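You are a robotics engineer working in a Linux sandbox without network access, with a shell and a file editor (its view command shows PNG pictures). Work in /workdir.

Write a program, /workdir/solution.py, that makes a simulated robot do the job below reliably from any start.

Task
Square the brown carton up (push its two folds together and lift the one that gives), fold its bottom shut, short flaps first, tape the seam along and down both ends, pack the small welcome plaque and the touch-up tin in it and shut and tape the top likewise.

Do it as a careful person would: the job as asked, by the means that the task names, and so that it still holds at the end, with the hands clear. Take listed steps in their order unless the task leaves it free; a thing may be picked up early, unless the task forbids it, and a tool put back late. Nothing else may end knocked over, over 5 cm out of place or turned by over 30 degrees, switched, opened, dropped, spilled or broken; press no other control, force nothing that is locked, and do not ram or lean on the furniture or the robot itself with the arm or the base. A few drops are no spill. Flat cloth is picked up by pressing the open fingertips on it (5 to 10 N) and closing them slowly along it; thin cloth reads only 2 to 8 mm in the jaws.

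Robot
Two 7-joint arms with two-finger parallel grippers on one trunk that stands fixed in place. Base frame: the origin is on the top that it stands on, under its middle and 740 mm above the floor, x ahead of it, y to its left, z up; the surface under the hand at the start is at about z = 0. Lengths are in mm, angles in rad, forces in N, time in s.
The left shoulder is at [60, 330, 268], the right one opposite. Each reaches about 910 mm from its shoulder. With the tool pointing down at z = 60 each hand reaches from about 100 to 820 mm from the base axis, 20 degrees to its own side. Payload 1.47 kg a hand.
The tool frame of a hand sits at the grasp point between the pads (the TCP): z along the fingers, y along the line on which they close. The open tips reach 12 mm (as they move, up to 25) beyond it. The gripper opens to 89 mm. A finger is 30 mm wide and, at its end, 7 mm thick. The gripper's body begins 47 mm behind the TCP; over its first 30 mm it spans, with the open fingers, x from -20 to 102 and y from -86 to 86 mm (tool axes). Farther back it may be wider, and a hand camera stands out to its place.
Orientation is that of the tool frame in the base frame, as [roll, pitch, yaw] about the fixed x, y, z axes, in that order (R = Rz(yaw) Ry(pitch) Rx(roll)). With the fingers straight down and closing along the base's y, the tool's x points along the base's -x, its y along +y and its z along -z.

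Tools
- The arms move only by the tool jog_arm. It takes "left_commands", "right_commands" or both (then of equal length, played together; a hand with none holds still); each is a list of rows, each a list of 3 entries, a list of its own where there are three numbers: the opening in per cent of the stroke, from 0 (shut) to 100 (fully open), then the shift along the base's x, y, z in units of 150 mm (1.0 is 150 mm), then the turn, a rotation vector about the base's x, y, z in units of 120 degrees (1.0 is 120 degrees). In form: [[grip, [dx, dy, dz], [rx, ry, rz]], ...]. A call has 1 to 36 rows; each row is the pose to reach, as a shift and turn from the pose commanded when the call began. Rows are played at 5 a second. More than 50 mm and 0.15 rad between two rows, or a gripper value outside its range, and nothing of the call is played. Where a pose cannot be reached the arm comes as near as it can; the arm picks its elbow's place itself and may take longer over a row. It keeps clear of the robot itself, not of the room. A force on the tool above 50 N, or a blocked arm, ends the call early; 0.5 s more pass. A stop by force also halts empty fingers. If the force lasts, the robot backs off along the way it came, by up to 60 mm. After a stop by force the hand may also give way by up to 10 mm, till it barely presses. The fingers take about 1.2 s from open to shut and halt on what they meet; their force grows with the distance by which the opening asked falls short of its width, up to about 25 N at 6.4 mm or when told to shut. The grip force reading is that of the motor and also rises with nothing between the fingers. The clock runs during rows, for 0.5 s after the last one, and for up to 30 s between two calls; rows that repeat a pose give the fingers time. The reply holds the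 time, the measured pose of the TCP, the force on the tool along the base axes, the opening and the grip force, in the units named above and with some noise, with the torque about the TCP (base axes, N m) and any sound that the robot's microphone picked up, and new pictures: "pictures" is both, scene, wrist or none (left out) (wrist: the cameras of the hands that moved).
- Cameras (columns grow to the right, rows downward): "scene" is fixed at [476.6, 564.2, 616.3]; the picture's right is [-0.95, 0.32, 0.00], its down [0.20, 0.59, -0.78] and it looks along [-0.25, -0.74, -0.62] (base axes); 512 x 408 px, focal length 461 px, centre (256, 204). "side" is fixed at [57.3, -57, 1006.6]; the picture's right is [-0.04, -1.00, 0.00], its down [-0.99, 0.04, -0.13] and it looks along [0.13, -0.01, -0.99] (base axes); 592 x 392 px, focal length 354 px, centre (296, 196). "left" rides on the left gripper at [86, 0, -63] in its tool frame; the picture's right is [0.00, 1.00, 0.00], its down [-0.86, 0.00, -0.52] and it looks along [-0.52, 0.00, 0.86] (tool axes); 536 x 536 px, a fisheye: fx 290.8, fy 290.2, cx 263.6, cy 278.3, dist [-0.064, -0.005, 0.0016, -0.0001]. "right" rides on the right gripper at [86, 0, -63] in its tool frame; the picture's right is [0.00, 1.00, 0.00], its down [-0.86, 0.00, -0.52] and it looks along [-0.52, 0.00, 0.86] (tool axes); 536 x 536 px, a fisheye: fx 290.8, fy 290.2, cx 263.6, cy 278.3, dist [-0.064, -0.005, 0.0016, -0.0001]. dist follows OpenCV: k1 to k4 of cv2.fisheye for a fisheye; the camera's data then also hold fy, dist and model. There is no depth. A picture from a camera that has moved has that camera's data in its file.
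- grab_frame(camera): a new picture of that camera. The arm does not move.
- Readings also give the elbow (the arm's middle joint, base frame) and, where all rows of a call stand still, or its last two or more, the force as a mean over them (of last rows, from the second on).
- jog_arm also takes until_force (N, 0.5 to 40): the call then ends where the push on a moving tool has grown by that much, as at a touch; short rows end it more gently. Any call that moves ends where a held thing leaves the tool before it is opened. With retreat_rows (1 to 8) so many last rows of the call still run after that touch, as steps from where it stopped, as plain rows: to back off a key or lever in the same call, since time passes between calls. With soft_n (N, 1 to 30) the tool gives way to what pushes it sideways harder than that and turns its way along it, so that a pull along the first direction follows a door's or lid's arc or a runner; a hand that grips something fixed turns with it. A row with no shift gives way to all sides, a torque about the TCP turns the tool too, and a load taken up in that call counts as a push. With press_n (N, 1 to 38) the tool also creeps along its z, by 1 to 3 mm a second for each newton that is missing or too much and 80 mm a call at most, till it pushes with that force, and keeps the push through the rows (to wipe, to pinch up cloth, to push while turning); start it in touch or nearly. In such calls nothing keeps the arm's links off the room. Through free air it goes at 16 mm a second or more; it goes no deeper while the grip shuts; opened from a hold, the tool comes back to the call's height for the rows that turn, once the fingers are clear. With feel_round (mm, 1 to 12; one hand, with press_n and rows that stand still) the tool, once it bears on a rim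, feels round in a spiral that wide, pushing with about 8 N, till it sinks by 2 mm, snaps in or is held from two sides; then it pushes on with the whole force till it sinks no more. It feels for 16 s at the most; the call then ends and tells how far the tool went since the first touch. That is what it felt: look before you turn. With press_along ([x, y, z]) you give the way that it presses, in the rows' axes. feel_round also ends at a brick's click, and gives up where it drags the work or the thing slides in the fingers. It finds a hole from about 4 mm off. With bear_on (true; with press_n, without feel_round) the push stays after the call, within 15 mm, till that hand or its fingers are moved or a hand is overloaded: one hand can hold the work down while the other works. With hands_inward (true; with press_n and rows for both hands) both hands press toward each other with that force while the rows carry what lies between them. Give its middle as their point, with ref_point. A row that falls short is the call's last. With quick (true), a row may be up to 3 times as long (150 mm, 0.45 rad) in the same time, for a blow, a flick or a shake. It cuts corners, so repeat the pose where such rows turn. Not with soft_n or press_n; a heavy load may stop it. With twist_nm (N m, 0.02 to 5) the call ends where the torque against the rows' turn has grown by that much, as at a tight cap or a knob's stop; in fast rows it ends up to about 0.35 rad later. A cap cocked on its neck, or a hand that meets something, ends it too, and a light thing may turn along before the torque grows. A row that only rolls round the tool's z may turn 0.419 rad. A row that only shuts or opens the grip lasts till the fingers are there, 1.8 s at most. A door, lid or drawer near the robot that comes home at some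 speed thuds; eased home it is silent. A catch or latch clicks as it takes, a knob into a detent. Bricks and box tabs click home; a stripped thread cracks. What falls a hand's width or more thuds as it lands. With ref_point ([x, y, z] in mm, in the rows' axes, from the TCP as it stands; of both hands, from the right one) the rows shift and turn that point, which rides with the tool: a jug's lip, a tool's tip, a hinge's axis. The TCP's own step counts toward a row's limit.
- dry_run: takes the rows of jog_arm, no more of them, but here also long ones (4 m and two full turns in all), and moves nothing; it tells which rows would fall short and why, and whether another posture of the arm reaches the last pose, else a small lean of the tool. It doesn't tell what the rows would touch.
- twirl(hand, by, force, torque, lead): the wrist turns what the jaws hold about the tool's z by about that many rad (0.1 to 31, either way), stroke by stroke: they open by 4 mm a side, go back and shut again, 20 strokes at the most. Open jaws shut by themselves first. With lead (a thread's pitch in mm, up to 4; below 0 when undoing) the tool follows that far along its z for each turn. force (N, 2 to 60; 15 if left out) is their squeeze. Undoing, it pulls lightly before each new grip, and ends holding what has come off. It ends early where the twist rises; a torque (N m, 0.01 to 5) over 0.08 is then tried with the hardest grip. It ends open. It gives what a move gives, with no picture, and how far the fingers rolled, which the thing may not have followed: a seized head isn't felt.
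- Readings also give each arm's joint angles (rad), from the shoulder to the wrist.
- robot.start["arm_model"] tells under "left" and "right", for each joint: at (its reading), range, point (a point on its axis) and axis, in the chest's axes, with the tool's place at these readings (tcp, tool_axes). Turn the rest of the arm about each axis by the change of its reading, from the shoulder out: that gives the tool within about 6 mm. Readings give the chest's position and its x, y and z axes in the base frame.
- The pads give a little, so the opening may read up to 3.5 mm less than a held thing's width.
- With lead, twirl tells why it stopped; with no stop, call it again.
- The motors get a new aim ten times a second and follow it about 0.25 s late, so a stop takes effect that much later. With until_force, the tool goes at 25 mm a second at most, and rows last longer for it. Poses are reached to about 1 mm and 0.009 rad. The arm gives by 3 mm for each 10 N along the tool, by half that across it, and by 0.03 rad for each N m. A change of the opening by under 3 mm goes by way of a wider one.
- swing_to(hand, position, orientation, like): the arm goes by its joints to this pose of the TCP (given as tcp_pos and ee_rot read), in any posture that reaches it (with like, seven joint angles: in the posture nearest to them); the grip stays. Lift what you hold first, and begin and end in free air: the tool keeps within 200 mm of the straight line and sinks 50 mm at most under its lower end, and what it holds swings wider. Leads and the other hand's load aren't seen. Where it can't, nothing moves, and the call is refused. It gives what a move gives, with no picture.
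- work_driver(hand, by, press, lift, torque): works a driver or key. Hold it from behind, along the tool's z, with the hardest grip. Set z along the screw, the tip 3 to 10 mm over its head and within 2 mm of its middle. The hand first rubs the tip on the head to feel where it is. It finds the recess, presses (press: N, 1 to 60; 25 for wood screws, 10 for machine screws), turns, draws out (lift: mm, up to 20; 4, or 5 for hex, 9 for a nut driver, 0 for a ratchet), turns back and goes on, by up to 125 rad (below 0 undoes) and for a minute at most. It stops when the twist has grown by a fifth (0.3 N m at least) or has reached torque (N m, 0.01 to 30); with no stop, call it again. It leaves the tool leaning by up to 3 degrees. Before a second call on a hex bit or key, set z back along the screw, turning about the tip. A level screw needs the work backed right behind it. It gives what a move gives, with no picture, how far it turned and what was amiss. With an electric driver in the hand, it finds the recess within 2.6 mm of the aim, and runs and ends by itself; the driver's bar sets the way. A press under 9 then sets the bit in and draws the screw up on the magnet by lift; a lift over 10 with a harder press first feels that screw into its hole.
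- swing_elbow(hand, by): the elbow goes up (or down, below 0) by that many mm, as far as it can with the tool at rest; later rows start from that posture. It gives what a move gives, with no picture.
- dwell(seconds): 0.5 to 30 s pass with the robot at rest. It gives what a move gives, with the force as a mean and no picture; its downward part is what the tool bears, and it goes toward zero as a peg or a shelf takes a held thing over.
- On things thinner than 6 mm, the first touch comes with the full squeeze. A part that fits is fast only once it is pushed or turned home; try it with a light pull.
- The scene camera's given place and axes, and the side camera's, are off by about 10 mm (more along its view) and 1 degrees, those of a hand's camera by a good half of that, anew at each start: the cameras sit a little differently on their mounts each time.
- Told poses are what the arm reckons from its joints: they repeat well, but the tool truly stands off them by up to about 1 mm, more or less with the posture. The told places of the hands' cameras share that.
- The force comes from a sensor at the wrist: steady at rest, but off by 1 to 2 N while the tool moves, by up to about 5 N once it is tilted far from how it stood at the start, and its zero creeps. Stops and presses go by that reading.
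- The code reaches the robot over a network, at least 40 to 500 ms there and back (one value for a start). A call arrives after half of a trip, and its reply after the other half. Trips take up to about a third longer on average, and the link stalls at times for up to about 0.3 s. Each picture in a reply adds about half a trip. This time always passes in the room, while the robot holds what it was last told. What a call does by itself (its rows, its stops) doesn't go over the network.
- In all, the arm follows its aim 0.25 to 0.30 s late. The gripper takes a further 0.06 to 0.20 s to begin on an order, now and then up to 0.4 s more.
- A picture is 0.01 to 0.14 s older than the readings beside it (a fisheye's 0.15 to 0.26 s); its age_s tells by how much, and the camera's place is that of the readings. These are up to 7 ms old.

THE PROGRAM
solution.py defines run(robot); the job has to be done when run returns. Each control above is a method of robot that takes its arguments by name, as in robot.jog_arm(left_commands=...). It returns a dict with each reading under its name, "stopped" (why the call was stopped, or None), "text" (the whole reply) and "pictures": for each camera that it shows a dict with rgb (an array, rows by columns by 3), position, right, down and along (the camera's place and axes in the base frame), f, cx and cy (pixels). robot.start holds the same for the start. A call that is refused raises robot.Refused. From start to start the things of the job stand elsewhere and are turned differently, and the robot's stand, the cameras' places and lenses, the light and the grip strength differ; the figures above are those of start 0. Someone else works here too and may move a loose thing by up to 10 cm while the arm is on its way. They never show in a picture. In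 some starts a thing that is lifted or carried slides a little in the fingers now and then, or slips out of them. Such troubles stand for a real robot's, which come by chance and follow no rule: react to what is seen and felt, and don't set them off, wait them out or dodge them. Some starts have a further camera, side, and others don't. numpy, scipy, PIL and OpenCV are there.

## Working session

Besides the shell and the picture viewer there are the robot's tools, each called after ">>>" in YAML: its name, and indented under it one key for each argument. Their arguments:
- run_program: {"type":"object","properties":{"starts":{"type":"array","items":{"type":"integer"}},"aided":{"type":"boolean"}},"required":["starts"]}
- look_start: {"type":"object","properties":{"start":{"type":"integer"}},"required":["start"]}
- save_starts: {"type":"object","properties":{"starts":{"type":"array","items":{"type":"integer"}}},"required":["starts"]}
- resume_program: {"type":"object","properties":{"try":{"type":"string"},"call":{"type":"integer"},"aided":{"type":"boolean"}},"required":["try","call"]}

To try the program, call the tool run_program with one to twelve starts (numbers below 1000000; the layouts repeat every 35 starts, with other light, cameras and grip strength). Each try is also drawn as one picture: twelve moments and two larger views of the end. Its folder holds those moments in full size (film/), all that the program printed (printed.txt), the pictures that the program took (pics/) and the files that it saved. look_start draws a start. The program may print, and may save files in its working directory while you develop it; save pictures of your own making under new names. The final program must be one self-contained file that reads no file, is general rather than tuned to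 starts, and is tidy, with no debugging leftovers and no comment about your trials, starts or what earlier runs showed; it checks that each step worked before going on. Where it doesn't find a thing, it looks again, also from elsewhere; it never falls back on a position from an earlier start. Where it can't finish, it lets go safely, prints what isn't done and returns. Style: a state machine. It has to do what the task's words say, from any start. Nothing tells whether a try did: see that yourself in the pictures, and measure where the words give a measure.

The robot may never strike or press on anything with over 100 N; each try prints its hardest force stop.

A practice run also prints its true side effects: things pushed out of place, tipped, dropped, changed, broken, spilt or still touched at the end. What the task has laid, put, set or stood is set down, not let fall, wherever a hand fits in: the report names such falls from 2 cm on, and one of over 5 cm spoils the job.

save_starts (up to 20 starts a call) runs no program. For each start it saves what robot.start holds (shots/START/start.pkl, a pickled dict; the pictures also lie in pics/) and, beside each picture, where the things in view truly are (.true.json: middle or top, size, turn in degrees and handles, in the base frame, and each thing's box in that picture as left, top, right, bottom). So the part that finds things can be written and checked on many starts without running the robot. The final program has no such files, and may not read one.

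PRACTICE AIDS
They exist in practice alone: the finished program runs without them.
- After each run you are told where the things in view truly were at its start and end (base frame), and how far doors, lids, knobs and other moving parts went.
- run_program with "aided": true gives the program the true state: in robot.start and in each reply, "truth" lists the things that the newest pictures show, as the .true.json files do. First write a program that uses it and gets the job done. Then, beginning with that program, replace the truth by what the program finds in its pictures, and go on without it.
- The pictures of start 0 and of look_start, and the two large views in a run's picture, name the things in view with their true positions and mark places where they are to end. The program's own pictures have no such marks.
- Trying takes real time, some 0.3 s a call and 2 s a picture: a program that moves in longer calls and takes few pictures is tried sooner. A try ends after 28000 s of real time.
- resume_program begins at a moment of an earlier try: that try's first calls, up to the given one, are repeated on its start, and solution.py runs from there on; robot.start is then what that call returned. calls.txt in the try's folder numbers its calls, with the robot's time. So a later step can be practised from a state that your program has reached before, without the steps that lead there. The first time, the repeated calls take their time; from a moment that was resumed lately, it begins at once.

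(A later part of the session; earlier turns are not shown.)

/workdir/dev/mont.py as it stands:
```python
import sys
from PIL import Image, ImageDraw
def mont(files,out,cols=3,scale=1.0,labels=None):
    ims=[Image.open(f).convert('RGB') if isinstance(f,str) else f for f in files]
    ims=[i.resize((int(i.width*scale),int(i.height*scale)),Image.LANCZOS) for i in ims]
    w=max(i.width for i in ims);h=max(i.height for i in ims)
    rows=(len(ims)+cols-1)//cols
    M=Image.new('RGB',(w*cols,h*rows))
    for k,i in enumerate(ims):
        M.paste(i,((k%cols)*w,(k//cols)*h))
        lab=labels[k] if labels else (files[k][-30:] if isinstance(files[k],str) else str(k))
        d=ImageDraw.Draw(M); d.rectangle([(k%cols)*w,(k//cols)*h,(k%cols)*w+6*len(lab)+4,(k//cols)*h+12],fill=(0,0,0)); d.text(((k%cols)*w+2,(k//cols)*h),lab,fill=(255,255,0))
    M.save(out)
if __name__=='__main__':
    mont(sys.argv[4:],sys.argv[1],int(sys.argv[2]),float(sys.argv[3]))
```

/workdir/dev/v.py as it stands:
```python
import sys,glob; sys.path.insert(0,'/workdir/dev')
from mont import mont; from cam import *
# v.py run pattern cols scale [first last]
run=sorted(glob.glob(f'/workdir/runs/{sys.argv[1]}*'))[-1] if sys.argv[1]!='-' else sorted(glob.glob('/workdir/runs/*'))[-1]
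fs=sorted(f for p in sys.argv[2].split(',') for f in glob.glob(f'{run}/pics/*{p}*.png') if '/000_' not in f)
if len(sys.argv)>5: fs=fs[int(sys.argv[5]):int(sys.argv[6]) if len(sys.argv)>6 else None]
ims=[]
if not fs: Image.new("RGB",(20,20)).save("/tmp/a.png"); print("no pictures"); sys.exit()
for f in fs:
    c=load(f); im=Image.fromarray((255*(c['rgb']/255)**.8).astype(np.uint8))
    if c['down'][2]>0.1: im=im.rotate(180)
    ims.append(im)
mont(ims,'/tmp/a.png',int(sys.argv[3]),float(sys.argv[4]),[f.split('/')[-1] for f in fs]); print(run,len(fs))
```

```bash
cd /workdir && grep -l '^z ' runs/*/log.txt | tail -8; f=$(grep -l '^z ' runs/*/log.txt | tail -1); grep -B3 -A11 '^z ' $f | cut -d'#' -f1 | cut -c1-200; cat dev/e5.py dev/e2.py | cut -c1-260
```

```text
runs/020_start26/log.txt
runs/022_start5/log.txt
56 swing 123.3 R[207,-251,109] F[0.3,0.1,0.4] w88 W=2  K[216,-67,7] p0 r0 y-0  
57 jog_a 124.8 L[221,167,34] F[-0.7,-0.3,0.2] w0 R[207,-250,41] F[0.3,0.2,0.5] w88 W=2  K[216,-67,7] p0 r0 y-0  
58 jog_a 126.5 L[222,167,26] F[-1.1,-0.3,6.1] w0 R[207,-251,30] F[-1.6,-1.7,4.4] w89 W=2  K[216,-67,7] p0 r0 y-0  
z -0.23606536248438914 -1.3281414122095483
59 jog_a 127.6 L[221,167,26] F[-0.1,-0.3,-0.2] w0 R[206,-251,38] F[-0.1,0.1,-0.2] w88 W=2  K[216,-67,7] p0 r0 y-0  
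60 jog_a 129.2 L[221,155,26] F[-0.5,0.0,-0.1] w0 R[207,-235,38] F[0.2,0.3,-0.1] w88 W=2  K[216,-67,7] p0 r0 y-0  
61 jog_a 132.1 L[220,162,26] F[-0.3,14.7,3.2] w0 R[209,-224,54] F[0.3,-14.6,1.6] w89 W=8  K[217,-58,15] p0 r0 y-0  
62 jog_a 134.4 L[221,158,26] F[-0.8,6.7,0.5] w0 R[208,-216,103] F[-0.3,-6.4,0.7] w89 W=25  K[217,-57,39] p-0 r-0 y-0  
63 jog_a 140.9 L[218,164,30] F[-0.2,0.6,-1.8] w0 R[207,-27,198] F[-0.3,-0.3,2.9] w89 W=108  K[217,36,95] p0 r4 y-0  
64 jog_a 142.6 L[219,169,30] F[-0.1,2.2,-1.6] w0 R[207,-18,196] F[-1.4,-1.6,4.2] w89 W=109  K[217,39,88] p0 r2 y-0  
65 jog_a 144.8 L[219,335,89] F[-0.4,-0.2,-0.4] w0 W=108  K[217,40,85] p-0 r0 y-0  
66 jog_a 147.9 R[207,57,153] F[-0.3,-2.1,4.4] w90 W=135  K[218,81,64] p0 r-0 y-1  
67 jog_a 152.0 R[206,-127,261] F[-0.4,0.3,0.1] w88 W=75  K[216,-1,86] p-0 r-0 y-1  
68 grab_frame scene 
69 jog_a 154.4 L[219,335,89] F[-0.3,-0.4,-0.3] w44 R[206,-127,261] F[-0.3,0.1,-0.0] w45 W=75  K[216,-2,86] p-0 r-0 y-1  
def run(robot):
    rig=Rig(Spy(robot)); L,Rr=HANDS; rig.blocks=room()
    C=flat_carton(rig); rig.grip[L]=0
    rig.blocks['c']=[Block((-140,-130,0),(140,150,180),C)]
    rig.shift(L,(10,40,50))
    cam=Pose((330,-60,330),axes([1,-0.1,-0.8],Z))
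    R=turn(Y,15)@axes([0,sind(15),-cosd(15)],X)
    def top(t,dz=0): return C@placed(R,(15,-46,12),(0,-120-170*cosd(t)+y0,4+170*sind(t)+dz))
    p=(C.inverse()@rig.pose(Rr)).at((15,-46,12)); y0=p[1]+120+170*cosd(96); log(p,y0)
    rig.travel(L,Pose((330,330,330),axes(-Z,X)))
    for T,back in ((120,60),(145,80),(165,100)):
        t0=thing(rig.reply,'brown carton left wall')['now']
        rig.move(Rr,*[top(t,-2) for t in np.linspace(t0,T,12)],step=12); rig.rest()
        for t1,t2 in zip(np.linspace(T,back,4),np.linspace(T,back,4)[1:]):
            rig.move(Rr,*[top(t,-2) for t in np.linspace(t1,t2,5)],step=12); rig.rest()
    rig.shift(Rr,(0,-30,30),step=5);rig.shift(Rr,(0,-60,0),step=5); rig.rest(3);rig.rest(20)
    rig.picture('scene')
    rig.travel(Rr,cam@CAMERA.inverse()); rig.picture('right')
def run(robot):
    b=Bot(robot); h='right'; b.grip[h]=0; be=np.radians(45)
    def rest(t): b.play({h:[(*b.cmd[h],0)]*3}); show(b,t)
    b.move('left',b.cmd['left'][0]+[0,0,-4]); show(b,'L','left')
    b.move(h,b.cmd[h][0]+[0,0,10]); b.move(h,b.cmd[h][0]+[0,60,0],step=20);  b.move(h,b.cmd[h][0]+[0,0,-10],step=5); rest('a')
    for k in range(2):
        b.move(h,b.cmd[h][0]+[0,0,-2]); rest('press')
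    for k in range(6):
        p,R=b.cmd[h]; b.play({h:[(p+[0,-4*j,0],R,0) for j in (1,2,3)]}); show(b,'drag')
    rest('dragged'); robot.grab_frame(camera='left')
    for k in range(3):
        p,R=b.cmd[h]; b.play({h:[(p+[0,0,4*j],R,0) for j in (1,2,3)]}); show(b,'lift')
    print(thing(robot.grab_frame(camera='left'),'red tape gun'))
```

```bash
cd /workdir && python3 dev/l.py 022 69 125 | cut -c1-190 | awk 'length>0' | head -42; for r in 038 041; do grep -o 'W=[0-9]*' runs/${r}*/log.txt | uniq -c | tr '\n' ' '; echo; done; grep -n 'def square' -A3 runs/020_start26/*.py | head -3;  ls runs/022_start5
```

```text
17:56 022_start5 calls 79
69 swing 157.1 L[464,410,188] w44 W=75 K[216,-2,86] y-1
73 166.2 L[224,149,90] F[0.8,9.2,-0.7] w45 R[218,-151,91] F[-1.2,-7.9,3.0] w45 W=87 K[216,0,89] y-1
74 168.1 L[237,160,179] F[-0.3,8.1,-1.1] w45 R[236,-140,179] F[-0.2,-8.3,-0.5] w45 W=90 K[232,10,176] y-0
75 172.2 L[250,150,165] F[-0.6,7.8,-1.4] w45 R[250,-150,165] F[0.0,-7.8,-0.3] w45 W=90 K[247,0,170] p90 y-0
76 pic scene 
77 174.6 L[250,150,132] F[-0.7,7.7,-1.4] w45 R[250,-150,132] F[0.0,-7.2,0.0] w45 W=90 K[247,0,137] p90 y-0
78 176.7 L[250,175,133] w44 R[249,-175,133] w45 W=90 K[246,0,137] p90 y-0
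79 pic scene 
     25 W=90 
     81 W=90 
calls.txt
film
film.png
log.txt
pics
printed.txt
solution.py
```

```bash
cd /workdir && python3 dev/v.py 045 left,right,scene 4 0.9 && python3 dev/l.py 045 | tail -22 | cut -c1-170
```

```text
/workdir/runs/045_start5 3
368 832.7 L[136,8,132] F[-2.0,2.6,25.6] R[215,167,246] F[0.0,6.0,-3.7] w22 W=90 rB=90 bT=90 fT=90 lT=90 rT=90 K[206,-35,52] p-90 y-2
369 834.1 L[136,8,132] F[-1.8,2.5,25.5] R[215,166,260] F[0.6,6.2,-3.5] w22 !! heard: rip
370 838.6 L[136,8,132] F[-1.7,2.4,25.2] R[212,98,318] F[0.0,1.2,4.0] w22 !! heard: rip
371 841.7 L[136,8,132] F[-1.8,2.4,25.4] R[210,-2,318] F[-0.4,-0.2,5.9] w22 !! heard: rip, rip
372 845.6 L[136,8,132] F[-1.7,2.3,25.3] R[206,-130,309] F[0.0,1.4,7.0] w22 !! heard: rip, rip
373 849.1 L[136,8,132] F[-1.8,1.9,25.1] R[201,-232,295] F[-0.1,1.0,6.1] w22 !! heard: rip, rip
374 853.2 L[136,8,132] F[-2.0,2.1,25.3] R[200,-298,251] F[-0.6,-4.8,-3.3] w22 !! heard: rip
375 854.2 L[136,8,132] F[-2.0,2.2,25.4] R[200,-297,252] F[-0.7,-5.8,-2.7] w22 
376 856.1 L[136,8,132] F[-2.0,2.2,25.1] R[201,-297,224] F[-0.4,-6.4,-2.9] w22 !! heard: rip
377 858.6 L[136,8,132] F[-1.7,2.0,25.2] R[201,-263,233] F[0.0,-7.8,-1.3] w22 !! heard: rip, snap, rip, snap
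378 861.7 L[136,8,132] F[-2.5,2.5,25.9] R[200,-282,332] F[0.3,0.0,-3.1] w22 
379 864.4 L[135,8,213] F[-1.6,-0.2,0.6] 
380 pic right 
383 871.6 R[110,-599,76] F[0.2,0.2,-4.1] w22 
384 875.4 R[110,-599,31] F[-0.5,0.0,-2.6] w22 !! stopped in row 13 (right hand): touch
385 876.8 R[110,-599,31] w43 
386 878.7 R[110,-599,131] w43 
389 swing 886.1 L[450,150,350] W=90 bT=90 fT=90 lT=90 rT=90 K[206,-35,52] p-90 y-2
390 pic scene 
392 swing 893.6 L[308,353,44] W=90 bT=90 fT=90 lT=90 K[206,-35,52] p-90 y-2
393 swing 895.6 L[262,164,213] F[-1.9,-0.1,-0.5] W=90 rB=90 bT=90 fT=90 lT=90 rT=90 K[206,-35,52] p-90 y-2
395 pic left 
```

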